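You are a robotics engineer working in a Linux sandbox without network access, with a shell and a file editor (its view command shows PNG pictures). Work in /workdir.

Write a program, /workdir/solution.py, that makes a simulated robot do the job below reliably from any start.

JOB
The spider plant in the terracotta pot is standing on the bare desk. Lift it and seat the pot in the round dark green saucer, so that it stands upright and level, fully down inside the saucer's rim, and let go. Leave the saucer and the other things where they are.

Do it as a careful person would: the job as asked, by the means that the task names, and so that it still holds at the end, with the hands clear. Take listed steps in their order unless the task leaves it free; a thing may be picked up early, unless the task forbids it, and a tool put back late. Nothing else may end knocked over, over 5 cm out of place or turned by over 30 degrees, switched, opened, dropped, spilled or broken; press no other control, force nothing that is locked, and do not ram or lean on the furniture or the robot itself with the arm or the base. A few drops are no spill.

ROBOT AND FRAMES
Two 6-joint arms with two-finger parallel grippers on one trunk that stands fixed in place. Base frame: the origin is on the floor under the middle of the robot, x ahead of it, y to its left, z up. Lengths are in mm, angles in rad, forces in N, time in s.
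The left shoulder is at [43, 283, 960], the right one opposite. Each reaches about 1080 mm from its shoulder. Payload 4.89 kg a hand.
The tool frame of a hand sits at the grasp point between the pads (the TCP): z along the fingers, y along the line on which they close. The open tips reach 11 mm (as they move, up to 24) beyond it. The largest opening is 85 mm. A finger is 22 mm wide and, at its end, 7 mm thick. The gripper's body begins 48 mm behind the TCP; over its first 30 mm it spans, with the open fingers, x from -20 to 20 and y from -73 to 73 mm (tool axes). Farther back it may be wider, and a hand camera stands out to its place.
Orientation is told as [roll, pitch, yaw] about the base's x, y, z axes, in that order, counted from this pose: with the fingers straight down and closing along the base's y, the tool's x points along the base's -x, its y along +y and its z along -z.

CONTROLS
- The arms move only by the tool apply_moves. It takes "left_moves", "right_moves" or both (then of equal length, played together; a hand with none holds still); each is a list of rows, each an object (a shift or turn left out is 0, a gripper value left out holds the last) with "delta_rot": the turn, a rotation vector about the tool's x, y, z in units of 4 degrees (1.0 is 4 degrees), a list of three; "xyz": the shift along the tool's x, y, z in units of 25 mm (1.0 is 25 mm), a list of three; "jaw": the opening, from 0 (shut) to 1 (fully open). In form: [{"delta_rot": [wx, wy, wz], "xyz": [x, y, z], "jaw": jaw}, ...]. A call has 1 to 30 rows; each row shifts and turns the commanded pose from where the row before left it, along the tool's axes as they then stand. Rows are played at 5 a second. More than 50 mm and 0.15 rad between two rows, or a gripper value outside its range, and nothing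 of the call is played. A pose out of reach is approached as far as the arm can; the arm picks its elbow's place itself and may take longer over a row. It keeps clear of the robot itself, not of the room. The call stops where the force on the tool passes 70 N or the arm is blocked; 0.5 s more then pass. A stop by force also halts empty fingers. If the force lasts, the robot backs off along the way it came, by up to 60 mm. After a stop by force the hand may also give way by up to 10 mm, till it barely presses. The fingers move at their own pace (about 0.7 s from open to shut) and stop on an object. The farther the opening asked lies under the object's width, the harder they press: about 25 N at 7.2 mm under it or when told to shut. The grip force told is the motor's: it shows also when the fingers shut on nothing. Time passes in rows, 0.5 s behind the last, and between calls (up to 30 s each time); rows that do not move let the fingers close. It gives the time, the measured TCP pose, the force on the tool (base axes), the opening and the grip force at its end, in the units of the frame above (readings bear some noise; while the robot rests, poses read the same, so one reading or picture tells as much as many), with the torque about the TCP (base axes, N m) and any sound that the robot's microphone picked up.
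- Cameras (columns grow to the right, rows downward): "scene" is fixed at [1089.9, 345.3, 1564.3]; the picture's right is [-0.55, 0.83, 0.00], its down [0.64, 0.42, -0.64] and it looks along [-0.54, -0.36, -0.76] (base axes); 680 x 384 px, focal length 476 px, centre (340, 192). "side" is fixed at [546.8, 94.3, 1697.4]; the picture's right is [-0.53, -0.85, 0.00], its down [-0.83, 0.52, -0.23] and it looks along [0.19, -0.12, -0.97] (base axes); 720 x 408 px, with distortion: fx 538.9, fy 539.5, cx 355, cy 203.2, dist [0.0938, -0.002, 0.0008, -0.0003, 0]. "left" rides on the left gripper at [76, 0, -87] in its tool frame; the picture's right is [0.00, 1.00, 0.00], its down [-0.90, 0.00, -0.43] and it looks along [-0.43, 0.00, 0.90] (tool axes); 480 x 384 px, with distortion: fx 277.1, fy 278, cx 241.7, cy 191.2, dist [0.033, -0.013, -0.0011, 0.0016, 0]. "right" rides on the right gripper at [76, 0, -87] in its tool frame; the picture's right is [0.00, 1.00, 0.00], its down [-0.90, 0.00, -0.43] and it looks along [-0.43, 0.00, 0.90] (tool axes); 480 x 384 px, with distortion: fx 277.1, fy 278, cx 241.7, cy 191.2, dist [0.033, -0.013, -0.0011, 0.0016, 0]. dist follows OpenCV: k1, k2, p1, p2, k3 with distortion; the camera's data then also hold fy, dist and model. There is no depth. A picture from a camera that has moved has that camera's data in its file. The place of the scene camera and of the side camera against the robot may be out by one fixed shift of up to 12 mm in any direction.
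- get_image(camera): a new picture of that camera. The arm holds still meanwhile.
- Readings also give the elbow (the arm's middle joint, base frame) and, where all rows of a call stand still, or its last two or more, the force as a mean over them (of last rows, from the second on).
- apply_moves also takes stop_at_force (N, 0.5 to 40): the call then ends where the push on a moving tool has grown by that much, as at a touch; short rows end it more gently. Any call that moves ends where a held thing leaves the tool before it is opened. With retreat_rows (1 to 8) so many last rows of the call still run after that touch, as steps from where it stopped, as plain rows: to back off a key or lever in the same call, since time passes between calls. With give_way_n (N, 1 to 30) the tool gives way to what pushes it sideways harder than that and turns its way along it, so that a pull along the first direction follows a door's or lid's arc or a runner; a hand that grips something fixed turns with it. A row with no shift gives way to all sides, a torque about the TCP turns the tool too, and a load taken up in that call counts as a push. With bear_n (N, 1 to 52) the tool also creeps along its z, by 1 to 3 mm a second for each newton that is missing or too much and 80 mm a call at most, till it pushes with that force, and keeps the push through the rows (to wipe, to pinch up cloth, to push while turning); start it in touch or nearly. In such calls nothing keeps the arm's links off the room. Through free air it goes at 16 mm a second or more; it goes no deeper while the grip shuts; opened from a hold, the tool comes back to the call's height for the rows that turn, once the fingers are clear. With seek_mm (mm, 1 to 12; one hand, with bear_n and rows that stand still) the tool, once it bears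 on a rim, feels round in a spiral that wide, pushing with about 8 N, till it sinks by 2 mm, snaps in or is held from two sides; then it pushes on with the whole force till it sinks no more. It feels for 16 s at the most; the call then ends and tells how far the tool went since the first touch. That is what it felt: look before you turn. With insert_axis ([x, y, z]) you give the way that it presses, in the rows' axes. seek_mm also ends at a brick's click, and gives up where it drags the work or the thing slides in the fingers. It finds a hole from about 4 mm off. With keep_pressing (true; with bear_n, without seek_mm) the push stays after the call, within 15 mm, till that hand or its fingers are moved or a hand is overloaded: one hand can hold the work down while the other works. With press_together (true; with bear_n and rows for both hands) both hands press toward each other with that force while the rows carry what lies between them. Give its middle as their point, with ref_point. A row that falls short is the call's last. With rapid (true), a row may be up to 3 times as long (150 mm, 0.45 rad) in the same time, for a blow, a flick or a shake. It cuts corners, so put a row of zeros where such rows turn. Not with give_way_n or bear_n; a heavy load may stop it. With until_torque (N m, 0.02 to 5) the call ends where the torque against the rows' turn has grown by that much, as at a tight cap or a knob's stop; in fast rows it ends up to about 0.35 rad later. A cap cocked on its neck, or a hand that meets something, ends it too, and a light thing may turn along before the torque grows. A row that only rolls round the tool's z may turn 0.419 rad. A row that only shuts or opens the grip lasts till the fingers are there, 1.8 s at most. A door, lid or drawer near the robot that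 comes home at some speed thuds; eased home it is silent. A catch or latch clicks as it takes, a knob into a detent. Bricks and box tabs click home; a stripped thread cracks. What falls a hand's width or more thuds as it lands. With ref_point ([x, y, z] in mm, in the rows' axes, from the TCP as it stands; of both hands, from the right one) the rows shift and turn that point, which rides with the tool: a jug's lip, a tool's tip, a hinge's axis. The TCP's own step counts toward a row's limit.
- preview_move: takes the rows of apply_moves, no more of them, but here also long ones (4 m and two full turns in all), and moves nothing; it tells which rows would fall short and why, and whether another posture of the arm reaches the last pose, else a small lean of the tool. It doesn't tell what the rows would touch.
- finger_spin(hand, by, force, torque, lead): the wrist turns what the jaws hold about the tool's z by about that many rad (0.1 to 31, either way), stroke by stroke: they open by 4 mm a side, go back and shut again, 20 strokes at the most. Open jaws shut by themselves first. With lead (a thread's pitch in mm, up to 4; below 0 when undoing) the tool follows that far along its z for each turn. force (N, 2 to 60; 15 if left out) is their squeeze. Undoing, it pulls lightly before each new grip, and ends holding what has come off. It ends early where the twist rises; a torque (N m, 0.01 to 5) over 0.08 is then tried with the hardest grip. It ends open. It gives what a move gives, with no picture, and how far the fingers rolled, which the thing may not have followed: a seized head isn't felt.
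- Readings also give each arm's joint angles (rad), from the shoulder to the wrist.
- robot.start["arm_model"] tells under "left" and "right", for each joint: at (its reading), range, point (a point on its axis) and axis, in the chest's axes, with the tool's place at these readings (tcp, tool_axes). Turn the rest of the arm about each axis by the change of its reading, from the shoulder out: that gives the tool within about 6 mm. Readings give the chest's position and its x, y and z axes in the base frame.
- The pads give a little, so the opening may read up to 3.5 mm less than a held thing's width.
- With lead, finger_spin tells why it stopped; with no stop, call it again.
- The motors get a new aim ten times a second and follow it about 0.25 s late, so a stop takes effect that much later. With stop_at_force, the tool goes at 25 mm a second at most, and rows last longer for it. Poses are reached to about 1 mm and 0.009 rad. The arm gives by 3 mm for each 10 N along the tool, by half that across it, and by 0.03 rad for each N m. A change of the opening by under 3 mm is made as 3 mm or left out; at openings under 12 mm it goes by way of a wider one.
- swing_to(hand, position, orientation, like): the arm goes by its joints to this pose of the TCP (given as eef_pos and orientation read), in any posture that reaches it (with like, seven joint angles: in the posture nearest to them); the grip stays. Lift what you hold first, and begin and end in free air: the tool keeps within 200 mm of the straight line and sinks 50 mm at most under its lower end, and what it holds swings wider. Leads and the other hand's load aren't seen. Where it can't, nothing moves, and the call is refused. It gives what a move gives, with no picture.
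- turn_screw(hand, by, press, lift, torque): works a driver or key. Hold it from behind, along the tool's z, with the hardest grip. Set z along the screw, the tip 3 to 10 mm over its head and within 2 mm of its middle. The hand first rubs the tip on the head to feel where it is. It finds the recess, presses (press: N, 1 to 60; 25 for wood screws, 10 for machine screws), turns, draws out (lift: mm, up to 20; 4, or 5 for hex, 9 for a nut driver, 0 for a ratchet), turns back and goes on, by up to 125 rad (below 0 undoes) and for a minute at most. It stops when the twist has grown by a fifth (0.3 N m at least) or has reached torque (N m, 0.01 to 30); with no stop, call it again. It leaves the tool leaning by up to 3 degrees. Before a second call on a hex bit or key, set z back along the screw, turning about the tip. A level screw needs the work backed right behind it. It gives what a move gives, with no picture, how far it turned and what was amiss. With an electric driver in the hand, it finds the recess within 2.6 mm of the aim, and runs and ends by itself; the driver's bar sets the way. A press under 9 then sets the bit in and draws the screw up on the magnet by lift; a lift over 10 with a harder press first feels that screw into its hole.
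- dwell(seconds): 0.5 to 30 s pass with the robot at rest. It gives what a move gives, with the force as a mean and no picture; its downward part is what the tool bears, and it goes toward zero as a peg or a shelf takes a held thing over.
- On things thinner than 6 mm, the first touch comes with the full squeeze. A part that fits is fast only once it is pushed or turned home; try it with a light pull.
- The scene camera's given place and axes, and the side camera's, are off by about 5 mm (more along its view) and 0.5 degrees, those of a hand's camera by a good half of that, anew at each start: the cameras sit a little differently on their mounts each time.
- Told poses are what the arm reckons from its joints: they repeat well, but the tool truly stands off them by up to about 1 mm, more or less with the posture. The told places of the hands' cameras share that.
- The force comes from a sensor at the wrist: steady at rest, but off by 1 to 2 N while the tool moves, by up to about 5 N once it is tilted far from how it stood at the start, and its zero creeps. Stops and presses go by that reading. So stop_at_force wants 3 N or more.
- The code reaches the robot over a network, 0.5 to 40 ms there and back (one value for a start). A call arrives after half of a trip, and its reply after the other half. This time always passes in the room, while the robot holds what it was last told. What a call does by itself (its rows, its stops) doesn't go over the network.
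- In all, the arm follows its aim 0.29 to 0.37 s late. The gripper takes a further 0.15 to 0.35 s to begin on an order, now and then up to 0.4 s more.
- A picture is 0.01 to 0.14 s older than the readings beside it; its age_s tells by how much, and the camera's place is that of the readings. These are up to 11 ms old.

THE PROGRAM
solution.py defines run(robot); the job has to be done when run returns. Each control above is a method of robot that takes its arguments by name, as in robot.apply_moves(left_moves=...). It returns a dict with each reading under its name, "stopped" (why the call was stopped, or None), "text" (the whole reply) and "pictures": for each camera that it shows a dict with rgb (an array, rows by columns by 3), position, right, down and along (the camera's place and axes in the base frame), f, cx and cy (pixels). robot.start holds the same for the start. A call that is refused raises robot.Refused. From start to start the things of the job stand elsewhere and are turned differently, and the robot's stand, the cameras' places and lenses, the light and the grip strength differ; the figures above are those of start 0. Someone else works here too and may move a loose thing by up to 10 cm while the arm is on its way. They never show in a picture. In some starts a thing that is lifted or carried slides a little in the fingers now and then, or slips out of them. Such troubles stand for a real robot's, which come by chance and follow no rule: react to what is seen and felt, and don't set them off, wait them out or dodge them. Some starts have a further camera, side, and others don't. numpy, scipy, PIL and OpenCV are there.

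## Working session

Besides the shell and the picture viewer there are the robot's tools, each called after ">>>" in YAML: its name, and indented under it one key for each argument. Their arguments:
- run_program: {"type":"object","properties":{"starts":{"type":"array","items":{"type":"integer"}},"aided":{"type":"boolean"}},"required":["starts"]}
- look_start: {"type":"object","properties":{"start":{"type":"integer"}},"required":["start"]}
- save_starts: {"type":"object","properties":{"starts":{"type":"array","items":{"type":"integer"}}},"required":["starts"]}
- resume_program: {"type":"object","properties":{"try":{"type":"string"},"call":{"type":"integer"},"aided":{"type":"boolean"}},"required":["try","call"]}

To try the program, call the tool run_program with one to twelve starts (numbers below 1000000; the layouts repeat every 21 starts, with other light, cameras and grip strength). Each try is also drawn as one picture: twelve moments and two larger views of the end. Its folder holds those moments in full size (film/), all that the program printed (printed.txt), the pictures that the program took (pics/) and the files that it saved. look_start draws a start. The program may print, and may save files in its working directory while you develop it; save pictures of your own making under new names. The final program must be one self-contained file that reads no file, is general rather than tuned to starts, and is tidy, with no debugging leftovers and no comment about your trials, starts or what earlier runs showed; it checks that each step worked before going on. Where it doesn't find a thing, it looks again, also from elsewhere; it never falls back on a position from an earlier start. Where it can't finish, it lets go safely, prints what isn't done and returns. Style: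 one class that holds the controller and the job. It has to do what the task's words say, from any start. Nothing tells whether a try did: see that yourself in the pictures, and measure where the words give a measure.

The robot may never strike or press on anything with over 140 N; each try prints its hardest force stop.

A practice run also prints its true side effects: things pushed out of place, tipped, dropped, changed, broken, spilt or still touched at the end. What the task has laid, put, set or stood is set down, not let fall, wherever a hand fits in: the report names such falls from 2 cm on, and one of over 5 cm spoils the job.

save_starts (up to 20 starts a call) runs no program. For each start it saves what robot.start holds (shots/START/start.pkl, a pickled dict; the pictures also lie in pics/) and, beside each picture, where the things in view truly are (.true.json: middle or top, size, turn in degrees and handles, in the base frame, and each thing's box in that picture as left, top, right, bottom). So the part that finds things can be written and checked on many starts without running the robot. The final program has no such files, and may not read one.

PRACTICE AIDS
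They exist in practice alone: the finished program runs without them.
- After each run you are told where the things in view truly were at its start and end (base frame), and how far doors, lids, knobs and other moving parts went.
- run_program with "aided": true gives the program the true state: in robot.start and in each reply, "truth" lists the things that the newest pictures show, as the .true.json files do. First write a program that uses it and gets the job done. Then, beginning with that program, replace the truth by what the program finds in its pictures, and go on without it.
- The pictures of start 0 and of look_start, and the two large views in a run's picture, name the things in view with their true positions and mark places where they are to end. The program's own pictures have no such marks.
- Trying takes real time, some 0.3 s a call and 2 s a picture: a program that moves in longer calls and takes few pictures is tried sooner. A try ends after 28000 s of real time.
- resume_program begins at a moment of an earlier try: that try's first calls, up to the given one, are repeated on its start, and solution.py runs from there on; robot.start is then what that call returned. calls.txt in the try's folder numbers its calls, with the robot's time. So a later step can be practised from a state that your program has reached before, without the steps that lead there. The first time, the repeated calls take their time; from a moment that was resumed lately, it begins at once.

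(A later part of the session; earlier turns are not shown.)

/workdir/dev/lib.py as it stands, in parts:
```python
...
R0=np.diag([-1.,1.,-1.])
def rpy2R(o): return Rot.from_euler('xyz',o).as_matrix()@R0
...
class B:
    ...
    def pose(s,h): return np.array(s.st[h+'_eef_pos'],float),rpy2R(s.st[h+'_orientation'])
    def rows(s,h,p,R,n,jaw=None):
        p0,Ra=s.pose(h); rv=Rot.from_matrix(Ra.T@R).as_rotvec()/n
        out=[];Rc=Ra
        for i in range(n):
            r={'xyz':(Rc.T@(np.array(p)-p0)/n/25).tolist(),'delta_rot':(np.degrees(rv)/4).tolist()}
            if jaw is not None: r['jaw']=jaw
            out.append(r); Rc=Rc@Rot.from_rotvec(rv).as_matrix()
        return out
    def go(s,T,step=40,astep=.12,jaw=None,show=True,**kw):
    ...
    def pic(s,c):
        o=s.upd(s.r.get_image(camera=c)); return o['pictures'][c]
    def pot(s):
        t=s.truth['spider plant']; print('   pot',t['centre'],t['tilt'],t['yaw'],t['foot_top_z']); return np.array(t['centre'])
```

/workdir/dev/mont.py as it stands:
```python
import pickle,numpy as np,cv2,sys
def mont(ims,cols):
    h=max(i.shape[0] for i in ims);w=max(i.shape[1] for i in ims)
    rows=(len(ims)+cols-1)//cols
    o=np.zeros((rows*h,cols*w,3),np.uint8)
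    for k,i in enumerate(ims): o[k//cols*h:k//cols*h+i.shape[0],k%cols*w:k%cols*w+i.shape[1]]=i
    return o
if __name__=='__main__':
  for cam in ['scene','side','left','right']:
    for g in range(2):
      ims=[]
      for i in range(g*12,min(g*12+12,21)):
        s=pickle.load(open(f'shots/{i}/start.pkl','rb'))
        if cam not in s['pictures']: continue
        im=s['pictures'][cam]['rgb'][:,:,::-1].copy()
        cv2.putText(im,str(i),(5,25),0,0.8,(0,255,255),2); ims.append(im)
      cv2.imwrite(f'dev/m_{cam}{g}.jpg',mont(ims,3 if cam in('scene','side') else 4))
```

View /workdir/runs/003_start0/film.png

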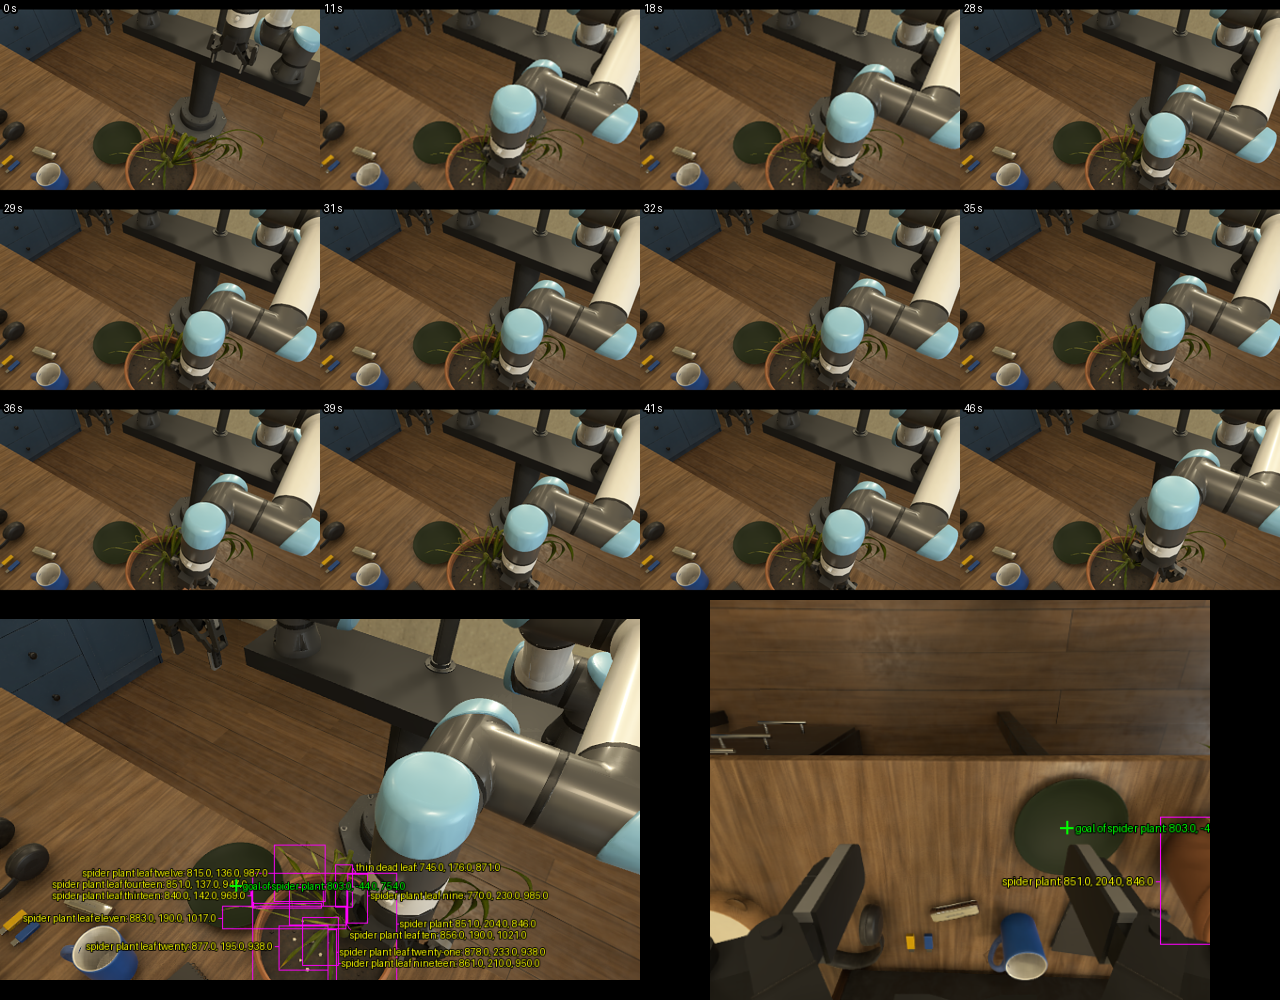

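```bash
cd /workdir; cat > dev/show.py <<'E'
import sys,cv2
sys.path.insert(0,'/workdir/dev')
from mont import mont
cols=int(sys.argv[1]); sc=float(sys.argv[2])
ims=[cv2.resize(cv2.imread(f),None,fx=sc,fy=sc,interpolation=cv2.INTER_CUBIC if sc>1 else cv2.INTER_AREA) for f in sys.argv[3:]]
cv2.imwrite('/workdir/dev/z.jpg',mont(ims,cols))
E
python3 dev/show.py 3 1.2 runs/003_start0/pics/{003,006,016,020,022,039}_left.png
```

```text
(no output)
```

View /workdir/dev/z.jpg

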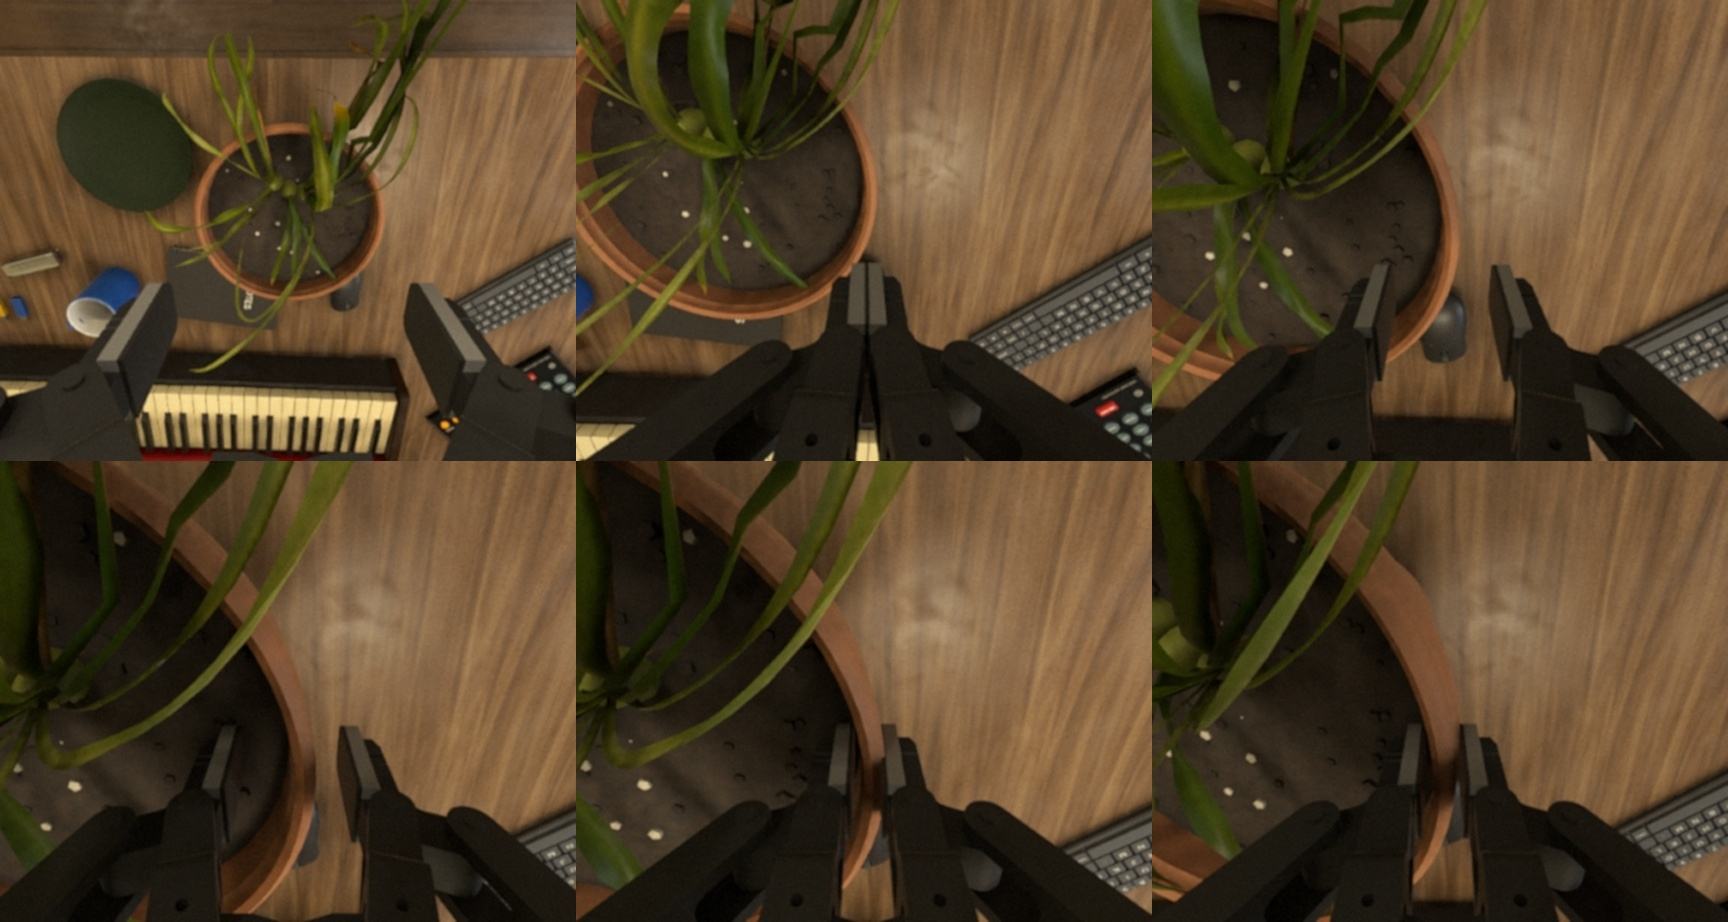

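```bash
cd /workdir; cat > dev/e2.py <<'E'
def run(robot):
    b=B(robot)
    c=b.pot()
    h='left'
    def probe(p,R,d,L,tag,h='left'):
        p=np.array(p,float); d=np.array(d,float)
        b.go({h:(p,R)},show=False)
        o=b.go({h:(p+d*L,R)},stop_at_force=3,step=2.5,show=False)
        q=b.pose(h)[0]
        print(tag,np.round(q-[c[0],c[1],0],1),o[h+'_ft_force'],bool(o['stopped']))
        b.go({h:(p,R)},show=False)
    b.go({h:([600,400,1150],R0)},jaw=0)
    b.go({h:([c[0],c[1]+220,1000],R0)},jaw=0)
    probe([c[0],c[1]+220,790],R0,[0,0,-1],40,'desk')
    b.go({h:([c[0],c[1]+220,1000],R0)},jaw=0)
    b.go({h:([c[0],c[1]+100,960],R0)},jaw=0)
    for r in (112,106,100,94,88,80,70): probe([c[0],c[1]+r,960],R0,[0,0,-1],60,'down %d'%r)
    for z in (925,931,937,943): 
        b.go({h:([c[0],c[1]+75,960],R0)},show=False)
        probe([c[0],c[1]+75,z],R0,[0,1,0],30,'inner %d'%z)
    b.go({h:([c[0],c[1]+75,1000],R0)})
    # horizontal, pointing -y, closing direction vertical
    R=Rot.from_euler('x',-np.radians(85)).as_matrix()@R0
    print(R)
    b.go({h:([c[0],c[1]+200,1000],R0)})
    b.go({h:([c[0],c[1]+160,930],R)})
    for z in (930,925,920,915,910,905,900,895,890,885,880,875,870,860,845):
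        probe([c[0],c[1]+136,z],R,[0,-1,0],40,'outer %d'%z)
    b.pic(h); b.pot()
    b.go({h:([c[0],c[1]+200,1050],R)})
    h='right'
    s=np.array(b.truth['saucer']['top']); c=s
    b.go({h:([s[0],s[1]-50,1100],R0)},jaw=0)
    b.go({h:([s[0],s[1],810],R0)},jaw=0)
    for r in (0,40,55,65,75,85,95): probe([s[0],s[1]-r,803],R0,[0,0,-1],40,'saucer %d'%r,h)
    b.go({h:([s[0],s[1]-50,1000],R0)},jaw=0)
E
cat dev/lib.py dev/e2.py > solution.py
```

```text
(no output)
```

>>> run_program:
  starts: [20]
  aided: true

```text
start 20: the program ran to its end; ended at 159 s after 118 calls; force stops 0; side effects: none; picture: runs/004_start20/film.png
truly, at the start (base frame, mm): spider plant middle [733.0, 190.0, 846.0], turned -90.0 degrees; saucer top [761.0, -335.0, 754.0], turned 171.0 degrees; spider plant leaf nine middle [652.0, 216.0, 985.0], turned to 0.2 degrees (shut -50.0, open 12.0); spider plant leaf eight middle [648.0, 228.0, 971.0], turned to 0.4 degrees (shut -50.0, open 12.0); spider plant leaf seven middle [655.0, 283.0, 958.0], turned to 0.3 degrees (shut -50.0, open 12.0); spider plant leaf ten middle [738.0, 176.0, 1021.0], turned to 0.1 degrees (shut -50.0, open 12.0); spider plant leaf eleven middle [765.0, 177.0, 1016.0], turned to 0.1 degrees (shut -50.0, open 12.0); spider plant leaf twelve middle [697.0, 122.0, 987.0], turned to 0.2 degrees (shut -50.0, open 12.0); spider plant leaf nineteen middle [743.0, 197.0, 949.0], turned to 0.2 degrees (shut -50.0, open 12.0); spider plant leaf thirteen middle [723.0, 129.0, 969.0], turned to 0.2 degrees (shut -50.0, open 12.0); spider plant leaf one middle [529.0, 337.0, 942.0], turned to 0.1 degrees (shut -50.0, open 12.0); long dead leaf middle [618.0, 252.0, 853.0], turned -90.0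 degrees; spider plant leaf twenty-one middle [759.0, 220.0, 938.0], turned to 0.2 degrees (shut -50.0, open 12.0); thin dead leaf middle [627.0, 161.0, 871.0], turned -90.0 degrees; spider plant leaf twenty middle [759.0, 182.0, 938.0], turned to 0.2 degrees (shut -50.0, open 12.0); spider plant leaf three middle [568.0, 268.0, 887.0], turned to 0.3 degrees (shut -50.0, open 12.0)
truly, at the end (base frame, mm): spider plant middle [733.0, 190.0, 846.0], turned -90.0 degrees; saucer top [761.0, -336.0, 754.0], turned 171.0 degrees; spider plant leaf seven middle [655.0, 283.0, 958.0], turned to -0.0 degrees (shut -50.0, open 12.0); spider plant leaf eight middle [648.0, 228.0, 971.0], turned to 0.1 degrees (shut -50.0, open 12.0); spider plant leaf nine middle [652.0, 216.0, 985.0], turned to 0.0 degrees (shut -50.0, open 12.0); spider plant leaf twenty-one middle [759.0, 220.0, 938.0], turned to -0.1 degrees (shut -50.0, open 12.0); spider plant leaf ten middle [738.0, 176.0, 1021.0], turned to 0.0 degrees (shut -50.0, open 12.0); spider plant leaf eleven middle [765.0, 177.0, 1017.0], turned to -0.0 degrees (shut -50.0, open 12.0); spider plant leaf nineteen middle [743.0, 197.0, 950.0], turned to -0.0 degrees (shut -50.0, open 12.0); spider plant leaf twenty middle [759.0, 182.0, 938.0], turned to -0.1 degrees (shut -50.0, open 12.0); spider plant leaf one middle [529.0, 337.0, 943.0], turned to -0.1 degrees (shut -50.0, open 12.0); long dead leaf middle [618.0, 252.0, 853.0], turned -90.0 degrees; plant saucer middle [761.0, -336.0, 760.0], turned 171.0 degrees; spider plant leaf six middle [571.0, 301.0, 881.0], turned to -0.1 degrees (shut -50.0, open 12.0); spider plant leaf four middle [567.0, 308.0, 877.0], turned to -0.0 degrees (shut -50.0, open 12.0); spider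 plant leaf five middle [559.0, 319.0, 879.0], turned to -0.1 degrees (shut -50.0, open 12.0)
truly, parts that move: spider plant leaf nine turns from -50 (shut) to 12 (open) degrees: 0.2 at the start, 0 to 0.2 on the way, 0 at the end; spider plant leaf eight turns from -50 (shut) to 12 (open) degrees: 0.4 at the start, 0.1 to 0.4 on the way, 0.1 at the end; spider plant leaf seven turns from -50 (shut) to 12 (open) degrees: 0.3 at the start, 0 to 0.3 on the way, -0 at the end; spider plant leaf ten turns from -50 (shut) to 12 (open) degrees: 0.1 at the start, 0 to 12 on the way, 0 at the end; spider plant leaf eleven turns from -50 (shut) to 12 (open) degrees: 0.1 at the start, 0 to 7.3 on the way, -0 at the end; spider plant leaf twelve turns from -50 (shut) to 12 (open) degrees: 0.2 at the start, -0.1 to 0.2 on the way, -0.1 at the end; spider plant leaf nineteen turns from -50 (shut) to 12 (open) degrees: 0.2 at the start, 0 to 0.2 on the way, -0 at the end; spider plant leaf thirteen turns from -50 (shut) to 12 (open) degrees: 0.2 at the start, 0 to 0.2 on the way, -0 at the end
left [ 733.  265. 1000.] [732.2, 265.2, 999.8] [-0.002, -0.002, 0.002] F [-0.4, -0.3, -0.3] T [0.05, -0.07, -0.02] w 0.0 g 33.7 
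[[-1.          0.          0.        ]
 [ 0.          0.08715574 -0.9961947 ]
 [ 0.         -0.9961947  -0.08715574]]
65.0 left [ 733.  390. 1000.] [733.2, 390.0, 1000.0] [-0.005, -0.002, 0.002] F [-0.7, -0.1, 0.2] T [0.04, -0.12, 0.0] w 0.0 g 33.5 
68.2 left [733. 350. 930.] [733.1, 350.4, 930.4] [-1.477, -0.003, -0.002] F [0.4, 0.9, 0.5] T [-0.04, -0.01, -0.12] w 0.0 g 33.8 
outer 930 [3.000e-01 1.292e+02 9.312e+02] [1.7, 1.3, 4.5] True
outer 925 [4.000e-01 1.305e+02 9.253e+02] [0.3, 2.7, 1.0] True
outer 920 [4.000e-01 1.307e+02 9.205e+02] [0.4, 3.0, -0.1] True
outer 915 [5.000e-01 1.308e+02 9.153e+02] [0.2, 2.5, 0.2] True
outer 910 [3.000e-01 1.306e+02 9.091e+02] [0.3, 2.8, 0.9] True
outer 905 [1.000e-01 1.305e+02 9.048e+02] [0.6, 2.8, -0.2] True
outer 900 [4.000e-01 1.305e+02 9.002e+02] [-0.4, 3.5, 0.4] True
outer 895 [-1.000e-01  1.303e+02  8.947e+02] [0.3, 2.2, 0.6] True
outer 890 [-1.000e-01  1.292e+02  8.896e+02] [1.2, 3.1, 0.2] True
outer 885 [6.000e-01 1.280e+02 8.848e+02] [1.7, 2.7, 0.0] True
outer 880 [3.000e-01 1.265e+02 8.798e+02] [0.6, 2.4, 0.2] True
outer 875 [-2.000e-01  1.253e+02  8.750e+02] [0.5, 2.7, -0.9] True
outer 870 [5.000e-01 1.239e+02 8.706e+02] [1.0, 1.8, 0.3] True
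outer 860 [2.000e-01 1.213e+02 8.602e+02] [0.6, 2.2, 0.1] True
outer 845 [-4.000e-01  1.170e+02  8.448e+02] [0.7, 2.9, 0.1] True
   pot [733.0, 190.0, 846.0] 0 -90.0 [750.0, 941.0]
121.9 left [ 733.  390. 1050.] [733.9, 389.4, 1049.9] [-1.478, 0.007, 0.0] F [0.0, 1.7, 0.2] T [-0.1, -0.02, -0.04] w 0.0 g 33.9 
123.6 right [ 761. -385. 1100.] [761.0, -384.7, 1100.4] [0.0, 0.003, 0.0] F [0.1, -0.4, -0.1] T [0.03, 0.02, 0.01] w 0.0 g 31.1 
125.8 right [ 761. -335.  810.] [762.0, -335.4, 809.9] [0.0, 0.002, 0.0] F [0.3, -0.4, 0.2] T [0.04, 0.02, 0.02] w 0.0 g 31.6 
saucer 0 [3.000e-01 0.000e+00 7.786e+02] [0.3, 0.3, 0.8] True
saucer 40 [-1.000e-01 -4.040e+01  7.788e+02] [0.2, 0.2, 1.3] True
saucer 55 [ 7.000e-01 -5.520e+01  7.784e+02] [0.8, 0.0, 1.1] True
saucer 65 [ 2.000e-01 -6.580e+01  7.786e+02] [0.5, -0.1, 1.1] True
saucer 75 [-3.000e-01 -7.500e+01  7.786e+02] [0.2, 0.1, 1.1] True
saucer 85 [ 1.000e-01 -8.440e+01  7.883e+02] [0.3, -0.5, -0.2] True
saucer 95 [ 6.000e-01 -9.510e+01  7.932e+02] [0.5, 0.0, 1.0] True
159.2 right [ 761. -385. 1000.] [760.8, -385.6, 1000.3] [-0.001, 0.0, 0.0] F [0.4, -0.3, -0.5] T [0.02, 0.07, -0.01] w 0.0 g 31.3
```

```bash
cd /workdir; grep -E "^(desk|down|inner)" runs/004_start20/printed.txt; cat > dev/kin.py <<'E'
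import numpy as np,pickle
from scipy.spatial.transform import Rotation as Rot
s=pickle.load(open('/workdir/shots/0/start.pkl','rb'))
for h in ('left','right'):
    m=s['arm_model'][h]
    P=np.array(m['point']);A=np.array(m['axis']);t=np.array(m['tcp'])
    def perp(a,b,ax): d=b-a; return np.linalg.norm(d-ax*(d@ax)), d@ax
    print(perp(P[1],P[3],A[1]),perp(P[3],P[4],A[1]),perp(P[4],P[5],A[1]),perp(P[0],P[1],A[1]),perp(P[5],P[6],A[1]),perp(P[0],t,A[1]),t-P[6])
E
python3 dev/kin.py; python3 dev/show.py 2 1 runs/004_start20/film/*0[4-8]*
```

```text
desk [2.000e-01 2.195e+02 7.738e+02] [-0.3, 0.3, 1.7] True
down 112 [-2.000e-01  1.117e+02  9.474e+02] [-0.9, 0.3, 1.2] True
down 106 [-1.000e-01  1.058e+02  9.478e+02] [-0.8, -0.3, 1.5] True
down 100 [6.00e-01 1.00e+02 9.48e+02] [-0.6, 0.2, 0.6] True
down 94 [-1.000e-01  9.330e+01  9.479e+02] [-0.2, -0.4, 0.9] True
down 88 [5.000e-01 8.770e+01 9.419e+02] [-0.5, 0.2, 1.3] True
down 80 [  1.   80.2 920. ] [-0.1, 0.8, 1.7] True
down 70 [  0.   71.2 929.1] [-0.4, 2.1, -0.5] True
inner 925 [-5.000e-01  8.570e+01  9.247e+02] [-0.2, -1.4, 0.5] True
inner 931 [  0.   85.8 931. ] [-1.2, -0.9, 0.4] True
inner 937 [  0.   85.7 936.6] [-0.4, -1.4, 0.3] True
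inner 943 [3.000e-01 9.110e+01 9.428e+02] [-0.4, -1.1, 0.1] True
(np.float64(425.01886053305356), np.float64(130.97039999999998)) (np.float64(392.0225878396625), np.float64(0.024970000000001713)) (np.float64(0.03546697506080106), np.float64(-126.98746000000001)) (np.float64(0.005789824308104029), np.float64(-137.97701999999998)) (np.float64(141.3490335256099), np.float64(-0.14394999999999009)) (np.float64(491.4478190298324), np.float64(-134.12553)) [-1.000e-01  0.000e+00 -1.421e+02]
(np.float64(424.9632399214783), np.float64(-131.05271)) (np.float64(392.0135695535391), np.float64(0.03586000000001017)) (np.float64(0.07837622945058874), np.float64(126.97064000000002)) (np.float64(0.05883578057798243), np.float64(138.00674999999998)) (np.float64(141.45147564292643), np.float64(0.006200000000004621)) (np.float64(585.2332687901121), np.float64(133.96674000000002)) [   0.    0. -142.]
```

```bash
cd /workdir; ls runs/004_start20/film/; for i in 1 5 9 15 30; do python3 -c "
import pickle
s=pickle.load(open('shots/$i/start.pkl','rb'));m=s['arm_model'];print(m['left']['point'][0],m['right']['point'][0],s['chest position'],m['left']['range']==m['right']['range'], s['left_orientation'], s['left_joint angles'],s['right_joint angles'], s['pictures']['left']['f'], s['pictures']['right']['f'])"; done
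```

```text
00_0s.png
01_11s.png
02_29s.png
03_43s.png
04_54s.png
05_65s.png
06_81s.png
07_93s.png
08_104s.png
09_119s.png
10_144s.png
11_159s.png
[60.0, 420.0, 0.0] [60.0, -420.0, 0.0] [0.3, -0.1, 960.0] True [0.0, 0.0, 0.0] [-0.052, -0.066, 0.0, 1.904, 1.84, 1.571, -0.052] [0.304, 0.166, 0.0, 1.646, 1.81, 1.569, 0.302] 277.1 277.1
[60.0, 420.0, 0.0] [60.0, -420.0, 0.0] [0.1, -0.1, 960.1] True [-0.002, 0.0, 0.002] [0.11, 0.194, 0.0, 1.422, 1.616, 1.569, 0.112] [-0.112, 0.131, 0.0, 1.503, 1.634, 1.574, -0.112] 277.1 277.1
[60.0, 420.0, 0.0] [60.0, -420.0, 0.0] [0.1, -0.2, 960.0] True [0.0, 0.0, -0.002] [0.297, 0.159, 0.0, 1.648, 1.806, 1.571, 0.297] [-0.073, -0.051, 0.0, 1.733, 1.682, 1.569, -0.072] 277.1 277.1
[60.0, 420.0, 0.0] [60.0, -420.0, 0.0] [0.0, -0.1, 960.2] True [0.002, -0.002, 0.0] [-0.757, -0.305, 0.0, 1.773, 1.47, 1.571, -0.757] [-0.248, 0.199, 0.0, 1.571, 1.77, 1.571, -0.248] 277.1 277.1
[60.0, 420.0, 0.0] [60.0, -420.0, 0.0] [-0.1, -0.1, 960.2] True [0.0, 0.0, 0.0] [0.267, 0.105, 0.0, 1.571, 1.677, 1.571, 0.267] [-0.225, 0.147, 0.0, 1.583, 1.73, 1.571, -0.225] 277.1 277.1
```

```bash
cd /workdir; cat > dev/reach.py <<'E'
import numpy as np,json,glob
from scipy.spatial.transform import Rotation as Rot
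def grip(c,phi,al,be):
    r=np.stack([np.cos(phi),np.sin(phi),0*phi],-1); t=np.stack([-np.sin(phi),np.cos(phi),0*phi],-1); up=np.array([0,0,1.])
    al=al[...,None];be=be[...,None]
    u=up*np.cos(al)+r*np.sin(al)
    back=u*np.cos(be)+t*np.sin(be)
    p=np.array([c[0],c[1],750+160+25])+100*r+back*12
    return p,-back
def ext(h,p,z):
    sg=1 if h=='left' else -1
    W=p-242*z-np.array([60,420*sg,960])
    d=np.hypot(W[...,0],W[...,1]); az=np.arctan2(W[...,1],W[...,0])+sg*np.arcsin(134/d)
    f=np.stack([np.cos(az),np.sin(az),0*az],-1); n=np.stack([-np.sin(az),np.cos(az),0*az],-1)
    a=np.cross(z,n); a/=np.linalg.norm(a,axis=-1,keepdims=True)
    J=W-100*a
    return np.hypot((J*f).sum(-1),J[...,2])
L=[]
for i in range(21):
    T={}
    for f in glob.glob(f'/workdir/shots/{i}/pics/*.true.json'):
        for t in json.load(open(f))['things']: T[t['name']]=t
    L.append((T['spider plant']['centre'],T['saucer']['top'],T['spider plant']['yaw']))
if __name__=='__main__':
  print(ext('left',np.array([512.1,228,1095.]),np.array([0,0,-1.])), np.hypot(np.hypot(428.9-42.8-0,0),377))
  d=np.radians
  for amax,bmax,dmax in [(0,45,0),(0,45,90),(15,45,0),(15,45,45),(15,45,90),(30,45,45),(30,45,90),(45,45,90)]:
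    out=[]
    for c,s,yaw in L:
        best=(1e9,)
        PH,AL,BE=np.meshgrid(d(np.arange(0,181,5.)),d(np.arange(0,amax+1,5.)),d(np.arange(-bmax,bmax+1,5.)),indexing='ij')
        for dp in np.arange(0,dmax+1,15):
            e=[]
            for h,o in (('left',0),('right',np.pi)):
                m=np.maximum(ext(h,*grip(c,PH+o,AL,BE)),ext(h,*grip(s,PH+o+d(dp),AL,BE)))
                e.append(m.reshape(len(PH),-1).min(1))
            e=np.maximum(*e); k=e.argmin()
            best=min(best,(e[k],k*5,dp))
        out.append(int(817-best[0]))
    print(amax,bmax,dmax,out)
E
python3 dev/reach.py
```

```text
530.0204158263615 539.6315502266337
0 45 0 [97, 103, 123, 55, 22, 84, 17, -4, 95, 75, 127, 146, 40, 63, 32, -68, 136, 86, 21, 69, 71]
0 45 90 [97, 103, 123, 55, 22, 84, 23, -3, 95, 75, 127, 146, 40, 63, 32, -62, 136, 86, 21, 75, 77]
15 45 0 [121, 127, 147, 79, 46, 108, 41, 19, 121, 99, 153, 171, 64, 87, 56, -44, 160, 110, 44, 93, 95]
15 45 45 [121, 127, 147, 79, 46, 108, 46, 19, 121, 99, 153, 171, 64, 87, 56, -39, 160, 110, 47, 99, 100]
15 45 90 [121, 127, 147, 79, 46, 108, 46, 19, 121, 99, 153, 171, 64, 87, 56, -39, 160, 110, 47, 99, 100]
30 45 45 [145, 152, 172, 103, 70, 132, 70, 43, 145, 123, 178, 195, 88, 111, 81, -15, 185, 134, 71, 123, 125]
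30 45 90 [145, 152, 172, 103, 70, 132, 70, 43, 145, 123, 178, 195, 88, 111, 81, -15, 185, 134, 71, 123, 125]
45 45 90 [170, 177, 196, 129, 94, 157, 92, 65, 168, 150, 202, 220, 112, 136, 107, 5, 209, 155, 93, 145, 147]
```

```bash
cd /workdir; cat >> dev/lib.py <<'E'
CAM=np.array([76.,0,-87]); CAMR=np.array([[0,1,0],[-.9028,0,-.43],[-.43,0,.9028]])
def look(eye,at,hint=(1,0,0)):
    a=np.array(at,float)-eye; a/=np.linalg.norm(a)
    d=np.array(hint,float); d-=a*(d@a); d/=np.linalg.norm(d)
    R=np.array([np.cross(d,a),d,a]).T@CAMR
    R=Rot.from_matrix(R).as_matrix()
    return np.array(eye)-R@CAM,R
E
cat > dev/e3.py <<'E'
def run(robot):
    b=B(robot)
    c=b.pot(); at=np.array([c[0]-30,c[1]+10,930])
    b.go({'left':([512,228,1200],R0),'right':([608,-233,1200],R0)},jaw=1)
    for e in [(-300,0,330),(-150,0,370),(-20,0,380),(30,120,350),(-100,180,330),(-250,200,300),(-200,330,230),(-50,330,230),(30,300,260),(-300,100,400)]:
        p,R=look(at+e,at); b.go({'left':(p,R)}); b.pic('left')
    b.go({'left':([512,428,1200],R0)})
    for e in [(-300,-150,330),(-150,-150,350),(0,-200,330),(30,-330,230),(-120,-350,200),(-280,-300,200),(-380,-100,230)]:
        p,R=look(at+e,at); b.go({'right':(p,R)}); b.pic('right')
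    b.go({'right':([608,-233,1200],R0)})
    b.go({'left':([560,200,1130],R0)},jaw=0.4)
    p,R=look(np.array([560,-200,1230.]),[560,200,1230],(0,0,1)); 
    o=robot.preview_move(right_moves=b.rows('right',p,R,1)); print(o['text'])
    p,R=look(np.array([560,-170,1230.]),[560,200,1200],(0,0,-1)); 
    o=robot.preview_move(right_moves=b.rows('right',p,R,1)); print(o['text'])
    p,R=look(np.array([560,-170,1230.]),[560,200,1230],(1,0,0)); 
    b.go({'right':(p,R)}); b.pic('right')
    b.go({'left':([560,200,1130],rpy2R([0,0,-np.pi/2]))}); b.pic('right')
E
cat dev/lib.py dev/e3.py > solution.py
```

```text
(no output)
```

>>> run_program:
  starts: [20]

```text
start 20: the program crashed; ended at 0 s after 0 calls; force stops 0; side effects: none; picture: runs/005_start20/film.png
truly, at the start (base frame, mm): spider plant middle [733.0, 190.0, 846.0], turned -90.0 degrees; saucer top [761.0, -335.0, 754.0], turned 171.0 degrees; spider plant leaf nine middle [652.0, 216.0, 985.0], turned to 0.2 degrees (shut -50.0, open 12.0); spider plant leaf eight middle [648.0, 228.0, 971.0], turned to 0.4 degrees (shut -50.0, open 12.0); spider plant leaf seven middle [655.0, 283.0, 958.0], turned to 0.3 degrees (shut -50.0, open 12.0); spider plant leaf ten middle [738.0, 176.0, 1021.0], turned to 0.1 degrees (shut -50.0, open 12.0); spider plant leaf eleven middle [765.0, 177.0, 1016.0], turned to 0.1 degrees (shut -50.0, open 12.0); spider plant leaf twelve middle [697.0, 122.0, 987.0], turned to 0.2 degrees (shut -50.0, open 12.0); spider plant leaf nineteen middle [743.0, 197.0, 949.0], turned to 0.2 degrees (shut -50.0, open 12.0); spider plant leaf thirteen middle [723.0, 129.0, 969.0], turned to 0.2 degrees (shut -50.0, open 12.0); spider plant leaf one middle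 [529.0, 337.0, 942.0], turned to 0.1 degrees (shut -50.0, open 12.0); long dead leaf middle [618.0, 252.0, 853.0], turned -90.0 degrees; spider plant leaf twenty-one middle [759.0, 220.0, 938.0], turned to 0.2 degrees (shut -50.0, open 12.0); thin dead leaf middle [627.0, 161.0, 871.0], turned -90.0 degrees; spider plant leaf twenty middle [759.0, 182.0, 938.0], turned to 0.2 degrees (shut -50.0, open 12.0); spider plant leaf three middle [568.0, 268.0, 887.0], turned to 0.3 degrees (shut -50.0, open 12.0)
truly, at the end (base frame, mm): spider plant middle [733.0, 190.0, 846.0], turned -90.0 degrees; saucer top [761.0, -335.0, 754.0], turned 171.0 degrees; spider plant leaf nine middle [652.0, 216.0, 985.0], turned to 0.2 degrees (shut -50.0, open 12.0); spider plant leaf eight middle [648.0, 228.0, 971.0], turned to 0.4 degrees (shut -50.0, open 12.0); spider plant leaf seven middle [655.0, 283.0, 958.0], turned to 0.3 degrees (shut -50.0, open 12.0); spider plant leaf ten middle [738.0, 176.0, 1021.0], turned to 0.1 degrees (shut -50.0, open 12.0); spider plant leaf eleven middle [765.0, 177.0, 1016.0], turned to 0.1 degrees (shut -50.0, open 12.0); spider plant leaf twelve middle [697.0, 122.0, 987.0], turned to 0.2 degrees (shut -50.0, open 12.0); spider plant leaf nineteen middle [743.0, 197.0, 949.0], turned to 0.2 degrees (shut -50.0, open 12.0); spider plant leaf thirteen middle [723.0, 129.0, 969.0], turned to 0.2 degrees (shut -50.0, open 12.0); spider plant leaf one middle [529.0, 337.0, 942.0], turned to 0.1 degrees (shut -50.0, open 12.0); long dead leaf middle [618.0, 252.0, 853.0], turned -90.0 degrees; spider plant leaf twenty-one middle [759.0, 220.0, 938.0], turned to 0.2 degrees (shut -50.0, open 12.0); thin dead leaf middle [627.0, 161.0, 871.0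], turned -90.0 degrees; spider plant leaf twenty middle [759.0, 182.0, 938.0], turned to 0.2 degrees (shut -50.0, open 12.0); spider plant leaf three middle [568.0, 268.0, 887.0], turned to 0.3 degrees (shut -50.0, open 12.0)
truly, parts that move: spider plant leaf nine turns from -50 (shut) to 12 (open) degrees: 0.2 at the start, 0.2 to 0.2 on the way, 0.2 at the end; spider plant leaf eight turns from -50 (shut) to 12 (open) degrees: 0.4 at the start, 0.4 to 0.4 on the way, 0.4 at the end; spider plant leaf seven turns from -50 (shut) to 12 (open) degrees: 0.3 at the start, 0.3 to 0.3 on the way, 0.3 at the end; spider plant leaf ten turns from -50 (shut) to 12 (open) degrees: 0.1 at the start, 0.1 to 0.1 on the way, 0.1 at the end; spider plant leaf eleven turns from -50 (shut) to 12 (open) degrees: 0.1 at the start, 0.1 to 0.1 on the way, 0.1 at the end; spider plant leaf twelve turns from -50 (shut) to 12 (open) degrees: 0.2 at the start, 0.2 to 0.2 on the way, 0.2 at the end; spider plant leaf nineteen turns from -50 (shut) to 12 (open) degrees: 0.2 at the start, 0.2 to 0.2 on the way, 0.2 at the end; spider plant leaf thirteen turns from -50 (shut) to 12 (open) degrees: 0.2 at the start, 0.2 to 0.2 on the way, 0.2 at the end
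Traceback (most recent call last):
  File "solution.py", line 59, in run
    c=b.pot(); at=np.array([c[0]-30,c[1]+10,930])
  File "solution.py", line 49, in pot
    t=s.truth['spider plant']; print('   pot',t['centre'],t['tilt'],t['yaw'],t['foot_top_z']); return np.array(t['centre'])
      ~~~~~~~^^^^^^^^^^^^^^^^
KeyError: 'spider plant'
```

>>> run_program:
  starts: [20]
  aided: true

```text
start 20: the program ran to its end; ended at 43 s after 44 calls; force stops 0; side effects: none; picture: runs/006_start20/film.png
truly, at the start (base frame, mm): spider plant middle [733.0, 190.0, 846.0], turned -90.0 degrees; saucer top [761.0, -335.0, 754.0], turned 171.0 degrees; spider plant leaf nine middle [652.0, 216.0, 985.0], turned to 0.2 degrees (shut -50.0, open 12.0); spider plant leaf eight middle [648.0, 228.0, 971.0], turned to 0.4 degrees (shut -50.0, open 12.0); spider plant leaf seven middle [655.0, 283.0, 958.0], turned to 0.3 degrees (shut -50.0, open 12.0); spider plant leaf ten middle [738.0, 176.0, 1021.0], turned to 0.1 degrees (shut -50.0, open 12.0); spider plant leaf eleven middle [765.0, 177.0, 1016.0], turned to 0.1 degrees (shut -50.0, open 12.0); spider plant leaf twelve middle [697.0, 122.0, 987.0], turned to 0.2 degrees (shut -50.0, open 12.0); spider plant leaf nineteen middle [743.0, 197.0, 949.0], turned to 0.2 degrees (shut -50.0, open 12.0); spider plant leaf thirteen middle [723.0, 129.0, 969.0], turned to 0.2 degrees (shut -50.0, open 12.0); spider plant leaf one middle [529.0, 337.0, 942.0], turned to 0.1 degrees (shut -50.0, open 12.0); long dead leaf middle [618.0, 252.0, 853.0], turned -90.0 degrees; spider plant leaf twenty-one middle [759.0, 220.0, 938.0], turned to 0.2 degrees (shut -50.0, open 12.0); thin dead leaf middle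 [627.0, 161.0, 871.0], turned -90.0 degrees; spider plant leaf twenty middle [759.0, 182.0, 938.0], turned to 0.2 degrees (shut -50.0, open 12.0); spider plant leaf three middle [568.0, 268.0, 887.0], turned to 0.3 degrees (shut -50.0, open 12.0)
truly, at the end (base frame, mm): spider plant middle [733.0, 190.0, 846.0], turned -90.0 degrees; saucer top [761.0, -335.0, 754.0], turned 171.0 degrees; spider plant leaf nine middle [652.0, 216.0, 985.0], turned to 0.2 degrees (shut -50.0, open 12.0); spider plant leaf eight middle [648.0, 228.0, 971.0], turned to 0.4 degrees (shut -50.0, open 12.0); spider plant leaf ten middle [738.0, 176.0, 1021.0], turned to 0.1 degrees (shut -50.0, open 12.0); spider plant leaf twelve middle [697.0, 122.0, 987.0], turned to 0.2 degrees (shut -50.0, open 12.0); spider plant leaf seven middle [655.0, 283.0, 958.0], turned to 0.3 degrees (shut -50.0, open 12.0); spider plant leaf fifteen middle [632.0, 100.0, 930.0], turned to 0.3 degrees (shut -50.0, open 12.0); spider plant leaf one middle [529.0, 337.0, 942.0], turned to 0.1 degrees (shut -50.0, open 12.0); spider plant leaf eleven middle [765.0, 177.0, 1016.0], turned to 0.1 degrees (shut -50.0, open 12.0); thin dead leaf middle [627.0, 161.0, 871.0], turned -90.0 degrees; spider plant leaf thirteen middle [723.0, 129.0, 969.0], turned to 0.2 degrees (shut -50.0, open 12.0); long dead leaf middle [618.0, 252.0, 853.0], turned -90.0 degrees; spider plant leaf sixteen middle [590.0, 146.0, 886.0], turned to 0.3 degrees (shut -50.0, open 12.0); spider plant leaf three middle [568.0, 268.0, 887.0], turned to 0.3 degrees (shut -50.0, open 12.0); spider plant leaf eighteen middle [590.0, 121.0, 891.0], turned to 0.3 degrees (shut -50.0, open 12.0)
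truly, parts that move: spider plant leaf nine turns from -50 (shut) to 12 (open) degrees: 0.2 at the start, 0.2 to 0.2 on the way, 0.2 at the end; spider plant leaf eight turns from -50 (shut) to 12 (open) degrees: 0.4 at the start, 0.4 to 0.4 on the way, 0.4 at the end; spider plant leaf seven turns from -50 (shut) to 12 (open) degrees: 0.3 at the start, 0.3 to 0.3 on the way, 0.3 at the end; spider plant leaf ten turns from -50 (shut) to 12 (open) degrees: 0.1 at the start, 0.1 to 0.1 on the way, 0.1 at the end; spider plant leaf eleven turns from -50 (shut) to 12 (open) degrees: 0.1 at the start, 0.1 to 0.1 on the way, 0.1 at the end; spider plant leaf twelve turns from -50 (shut) to 12 (open) degrees: 0.2 at the start, 0.2 to 0.2 on the way, 0.2 at the end; spider plant leaf nineteen turns from -50 (shut) to 12 (open) degrees: 0.2 at the start, 0.2 to 0.2 on the way, 0.2 at the end; spider plant leaf thirteen turns from -50 (shut) to 12 (open) degrees: 0.2 at the start, 0.2 to 0.2 on the way, 0.2 at the end
 F [-0.7, 0.6, 0.8] T [-0.07, -0.15, 0.03] w 85.2 g 0.1 
8.6 left [ 661.7  332.4 1172.7] [661.3, 332.8, 1173.1] [-0.508, 0.159, -0.093] F [-0.2, 2.0, 0.8] T [-0.22, -0.05, 0.05] w 85.2 g 0.0 
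10.1 left [ 542.   359.2 1168.7] [543.1, 359.0, 1167.8] [-0.6, -0.134, 0.089] F [0.3, 1.3, 0.3] T [-0.13, 0.05, -0.09] w 85.2 g 0.0 
11.6 left [ 580.5  459.7 1111. ] [579.8, 459.1, 1113.0] [-0.958, -0.012, 0.019] F [1.1, 1.5, 1.3] T [-0.04, 0.08, -0.15] w 85.2 g 0.1 
13.1 left [ 697.7  442.6 1099.1] [698.0, 442.9, 1097.6] [-0.982, 0.185, -0.271] F [0.1, 2.5, 1.3] T [-0.11, -0.05, 0.1] w 85.2 g 0.1 
14.6 left [ 755.7  414.4 1115.8] [739.4, 422.0, 1110.9] [-0.946, 0.29, -0.368] F [-0.3, 2.3, 0.8] T [-0.16, -0.08, 0.16] w 85.2 g 0.0 
17.2 left [ 493.7  282.6 1260.6] [494.0, 283.5, 1260.0] [-0.246, -0.181, 0.042] F [1.0, 0.4, -0.3] T [-0.05, 0.12, -0.07] w 85.2 g 0.0 
18.7 left [ 512  428 1200] [511.0, 426.9, 1199.9] [-0.007, -0.002, 0.002] F [-0.9, -0.4, 0.5] T [0.06, -0.15, -0.01] w 85.2 g 0.0 
21.2 right [ 498.    77.2 1200.1] [497.4, 77.1, 1200.6] [0.436, -0.225, -0.106] F [0.4, -1.3, -0.2] T [0.18, 0.07, 0.07] w 85.2 g 0.1 
22.7 right [ 622.8   86.3 1195.4] [623.6, 86.6, 1195.8] [0.408, 0.066, 0.031] F [0.3, -0.7, 0.2] T [0.06, 0.05, 0.01] w 85.2 g 0.1 
24.1 right [ 734.2   57.6 1164.9] [693.8, 67.6, 1175.0] [0.52, 0.262, 0.156] F [0.7, -1.1, 0.5] T [0.1, 0.08, -0.01] w 85.2 g 0.1 
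25.9 right [ 755.8  -37.1 1095.3] [754.1, -38.1, 1094.6] [1.023, 0.288, 0.426] F [0.4, -2.4, 0.7] T [0.11, 0.0, -0.12] w 85.2 g 0.0 
27.6 right [ 644.6  -65.2 1081.5] [647.0, -66.2, 1083.2] [1.063, 0.078, 0.147] F [0.2, -2.4, 0.8] T [0.09, 0.02, -0.03] w 85.2 g 0.1 
29.3 right [ 515.9  -42.8 1091.9] [515.8, -42.9, 1091.3] [0.993, -0.119, -0.183] F [0.0, -1.6, 0.5] T [0.07, 0.02, 0.08] w 85.2 g 0.1 
31.2 right [ 433.   114.  1127.7] [432.4, 113.9, 1128.4] [0.464, -0.489, -0.232] F [-0.3, -0.8, -0.4] T [0.12, -0.05, 0.07] w 85.2 g 0.1 
34.1 right [ 608 -233 1200] [607.6, -231.8, 1200.0] [0.004, -0.004, 0.005] F [0.3, -0.1, -0.5] T [-0.01, 0.05, 0.0] w 85.2 g 0.0 
36.2 left [ 560  200 1130] [560.2, 199.3, 1129.9] [0.004, -0.002, 0.002] F [-1.2, 0.3, 0.2] T [-0.05, -0.18, 0.0] w 33.5 g 0.1 
every row is in reach
every row is in reach
39.7 right [ 591.2  -58.8 1230. ] [592.5, -58.2, 1230.0] [1.562, 0.005, 0.438] F [-0.8, -4.0, 1.0] T [-0.05, -0.07, -0.32] w 85.2 g 0.0 
43.2 left [ 560  200 1130] [560.2, 199.7, 1130.2] [-0.002, -0.004, -1.573] F [0.2, -0.3, 0.3] T [0.05, 0.0, 0.0] w 33.5 g 0.0
```

```bash
cd /workdir; d=runs/006_start20; ls $d/pics/*.png | tr '\n' ' '; python3 dev/show.py 4 1 $(ls $d/pics/*.png | grep -v /000_)
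```

```text
runs/006_start20/pics/000_left.png runs/006_start20/pics/000_right.png runs/006_start20/pics/000_scene.png runs/006_start20/pics/000_side.png runs/006_start20/pics/003_left.png runs/006_start20/pics/005_left.png runs/006_start20/pics/008_left.png runs/006_start20/pics/010_left.png runs/006_start20/pics/012_left.png runs/006_start20/pics/014_left.png runs/006_start20/pics/017_left.png runs/006_start20/pics/019_left.png runs/006_start20/pics/021_left.png runs/006_start20/pics/024_left.png runs/006_start20/pics/027_right.png runs/006_start20/pics/030_right.png runs/006_start20/pics/032_right.png runs/006_start20/pics/034_right.png runs/006_start20/pics/036_right.png runs/006_start20/pics/039_right.png runs/006_start20/pics/041_right.png runs/006_start20/pics/048_right.png runs/006_start20/pics/051_right.png 
```

View /workdir/dev/z.jpg

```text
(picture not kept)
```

```bash
cd /workdir; sed -n 3,8p runs/006_start20/printed.txt | cut -c1-400; cat > dev/util.py <<'E'
import numpy as np,cv2,json,glob,pickle
from mont import mont
def load(f):
    d=json.load(open(f[:-4]+'.json'))
    for k in ('position','right','down','along','dist'):
        if k in d: d[k]=np.array(d[k],float)
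    d['rgb']=cv2.imread(f)[:,:,::-1].copy(); return d
def proj(p,X):
    q=(X-p['position'])@np.array([p['right'],p['down'],p['along']]).T
    z=np.maximum(q[...,2],1e-3); x=q[...,0]/z;y=q[...,1]/z
    k1,k2,p1,p2,k3=p.get('dist',np.zeros(5)); r=np.minimum(x*x+y*y,2)
    g=1+r*(k1+r*(k2+r*k3))
    return np.stack([p['f']*(x*g+2*p1*x*y+p2*(r+2*x*x))+p['cx'],p.get('fy',p['f'])*(y*g+p1*(r+2*y*y)+2*p2*x*y)+p['cy']],-1)
def truth(i):
    T={}
    for f in glob.glob(f'/workdir/shots/{i}/pics/*.true.json'):
        for t in json.load(open(f))['things']: T[t['name']]=t
    return T
E
cat > dev/carve.py <<'E'
from util import *
import matplotlib; matplotlib.use('Agg'); import matplotlib.pyplot as plt
fs=[f for f in sorted(glob.glob('/workdir/runs/006_start20/pics/*.png')) if '/000_' not in f][:17]
c=np.array([733,190,750.])
g=np.stack(np.meshgrid(np.arange(-380,220,3.),np.arange(-220,300,3.),np.arange(10,340,3.),indexing='ij'),-1).astype(np.float32).reshape(-1,3)
hit=np.zeros(len(g),np.int8);seen=np.zeros(len(g),np.int8);ms=[]
for f in fs:
    p=load(f); im=cv2.GaussianBlur(p['rgb'].astype(np.float32),(0,0),0.7)+4
    R,G,Bl=im.transpose(2,0,1)
    m=((G/R>0.88)&(Bl/G<0.62)).astype(np.uint8); ms.append(p['rgb'][:,:,::-1]*m[...,None]+(1-m[...,None])*120)
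    m=cv2.dilate(m,np.ones((5,5)))
    uv=np.round(proj(p,g+c)).astype(int); ok=(uv[:,0]>=0)&(uv[:,0]<480)&(uv[:,1]>=0)&(uv[:,1]<384)
    u=uv[ok]; s=im.max(2)[u[:,1],u[:,0]]>0
    seen[ok]+=1; hit[ok]+=m[u[:,1],u[:,0]].astype(np.int8)
P=g[(seen>=9)&(hit>=0.8*seen)]; np.save('leaves.npy',P); print(len(P))
cv2.imwrite('z.jpg',mont(ms[:16:2],4))
fig,a=plt.subplots(1,2,figsize=(18,9)); P=P[np.argsort(P[:,2])]
s=a[0].scatter(P[:,0],P[:,1],c=P[:,2]-174,s=4,cmap='jet');plt.colorbar(s); a[0].add_patch(plt.Circle((0,0),100,fill=False)); a[0].axis('equal')
r=np.hypot(P[:,0],P[:,1]);Q=P[(r>60)&(r<150)]
s=a[1].scatter(np.degrees(np.arctan2(Q[:,1],Q[:,0]))%360,Q[:,2]-174,c=np.hypot(Q[:,0],Q[:,1]),s=4,cmap='jet');plt.colorbar(s);a[1].grid();plt.tight_layout()
plt.savefig('z.png',dpi=90)
E
cd dev; python3 carve.py
```

```text
1.7 right [ 608 -233 1200] [607.7, -232.2, 1200.0] [0.0, 0.0, 0.0] F [-0.2, -0.2, -0.1] T [0.02, -0.02, 0.01] w 85.2 g 0.1 
3.0 left [ 500.9  200.  1198.7] [501.2, 199.8, 1198.5] [0.0, -0.286, 0.002] F [0.8, 1.3, 0.0] T [-0.17, 0.1, -0.08] w 85.2 g 0.1 
4.5 left [ 623.7  200.  1208.6] [623.2, 199.6, 1209.2] [-0.002, 0.056, 0.0] F [-1.1, -0.5, 0.2] T [0.07, -0.16, -0.01] w 85.2 g 0.1 
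5.9 left [ 720.   200.  1200.6] [701.4, 200.5, 1202.2] [-0.002, 0.321, 0.0] F [-2.1, 1.7, 0.5] T [-0.24, -0.33, 0.09] w 85.2 g 0.1 
6.8 left [ 755.1  283.2 1172.7] [704.2, 207.4, 1198.0] [-0.026, 0.337, -0.009] F [-0.7, 0.6, 0.8] T [-0.07, -0.15, 0.03] w 85.2 g 0.1 
8.6 left [ 661.7  332.4 1172.7] [661.3, 332.8, 1173.1] [-0.508, 0.159, -0.093] F [-0.2, 2.0, 0.8] T [-0.22, -0.05, 0.05] w 85.2 g 0.0 Traceback (most recent call last):
  File "/workdir/dev/carve.py", line 2, in <module>
    import matplotlib; matplotlib.use('Agg'); import matplotlib.pyplot as plt
    ^^^^^^^^^^^^^^^^^
ModuleNotFoundError: No module named 'matplotlib'
```

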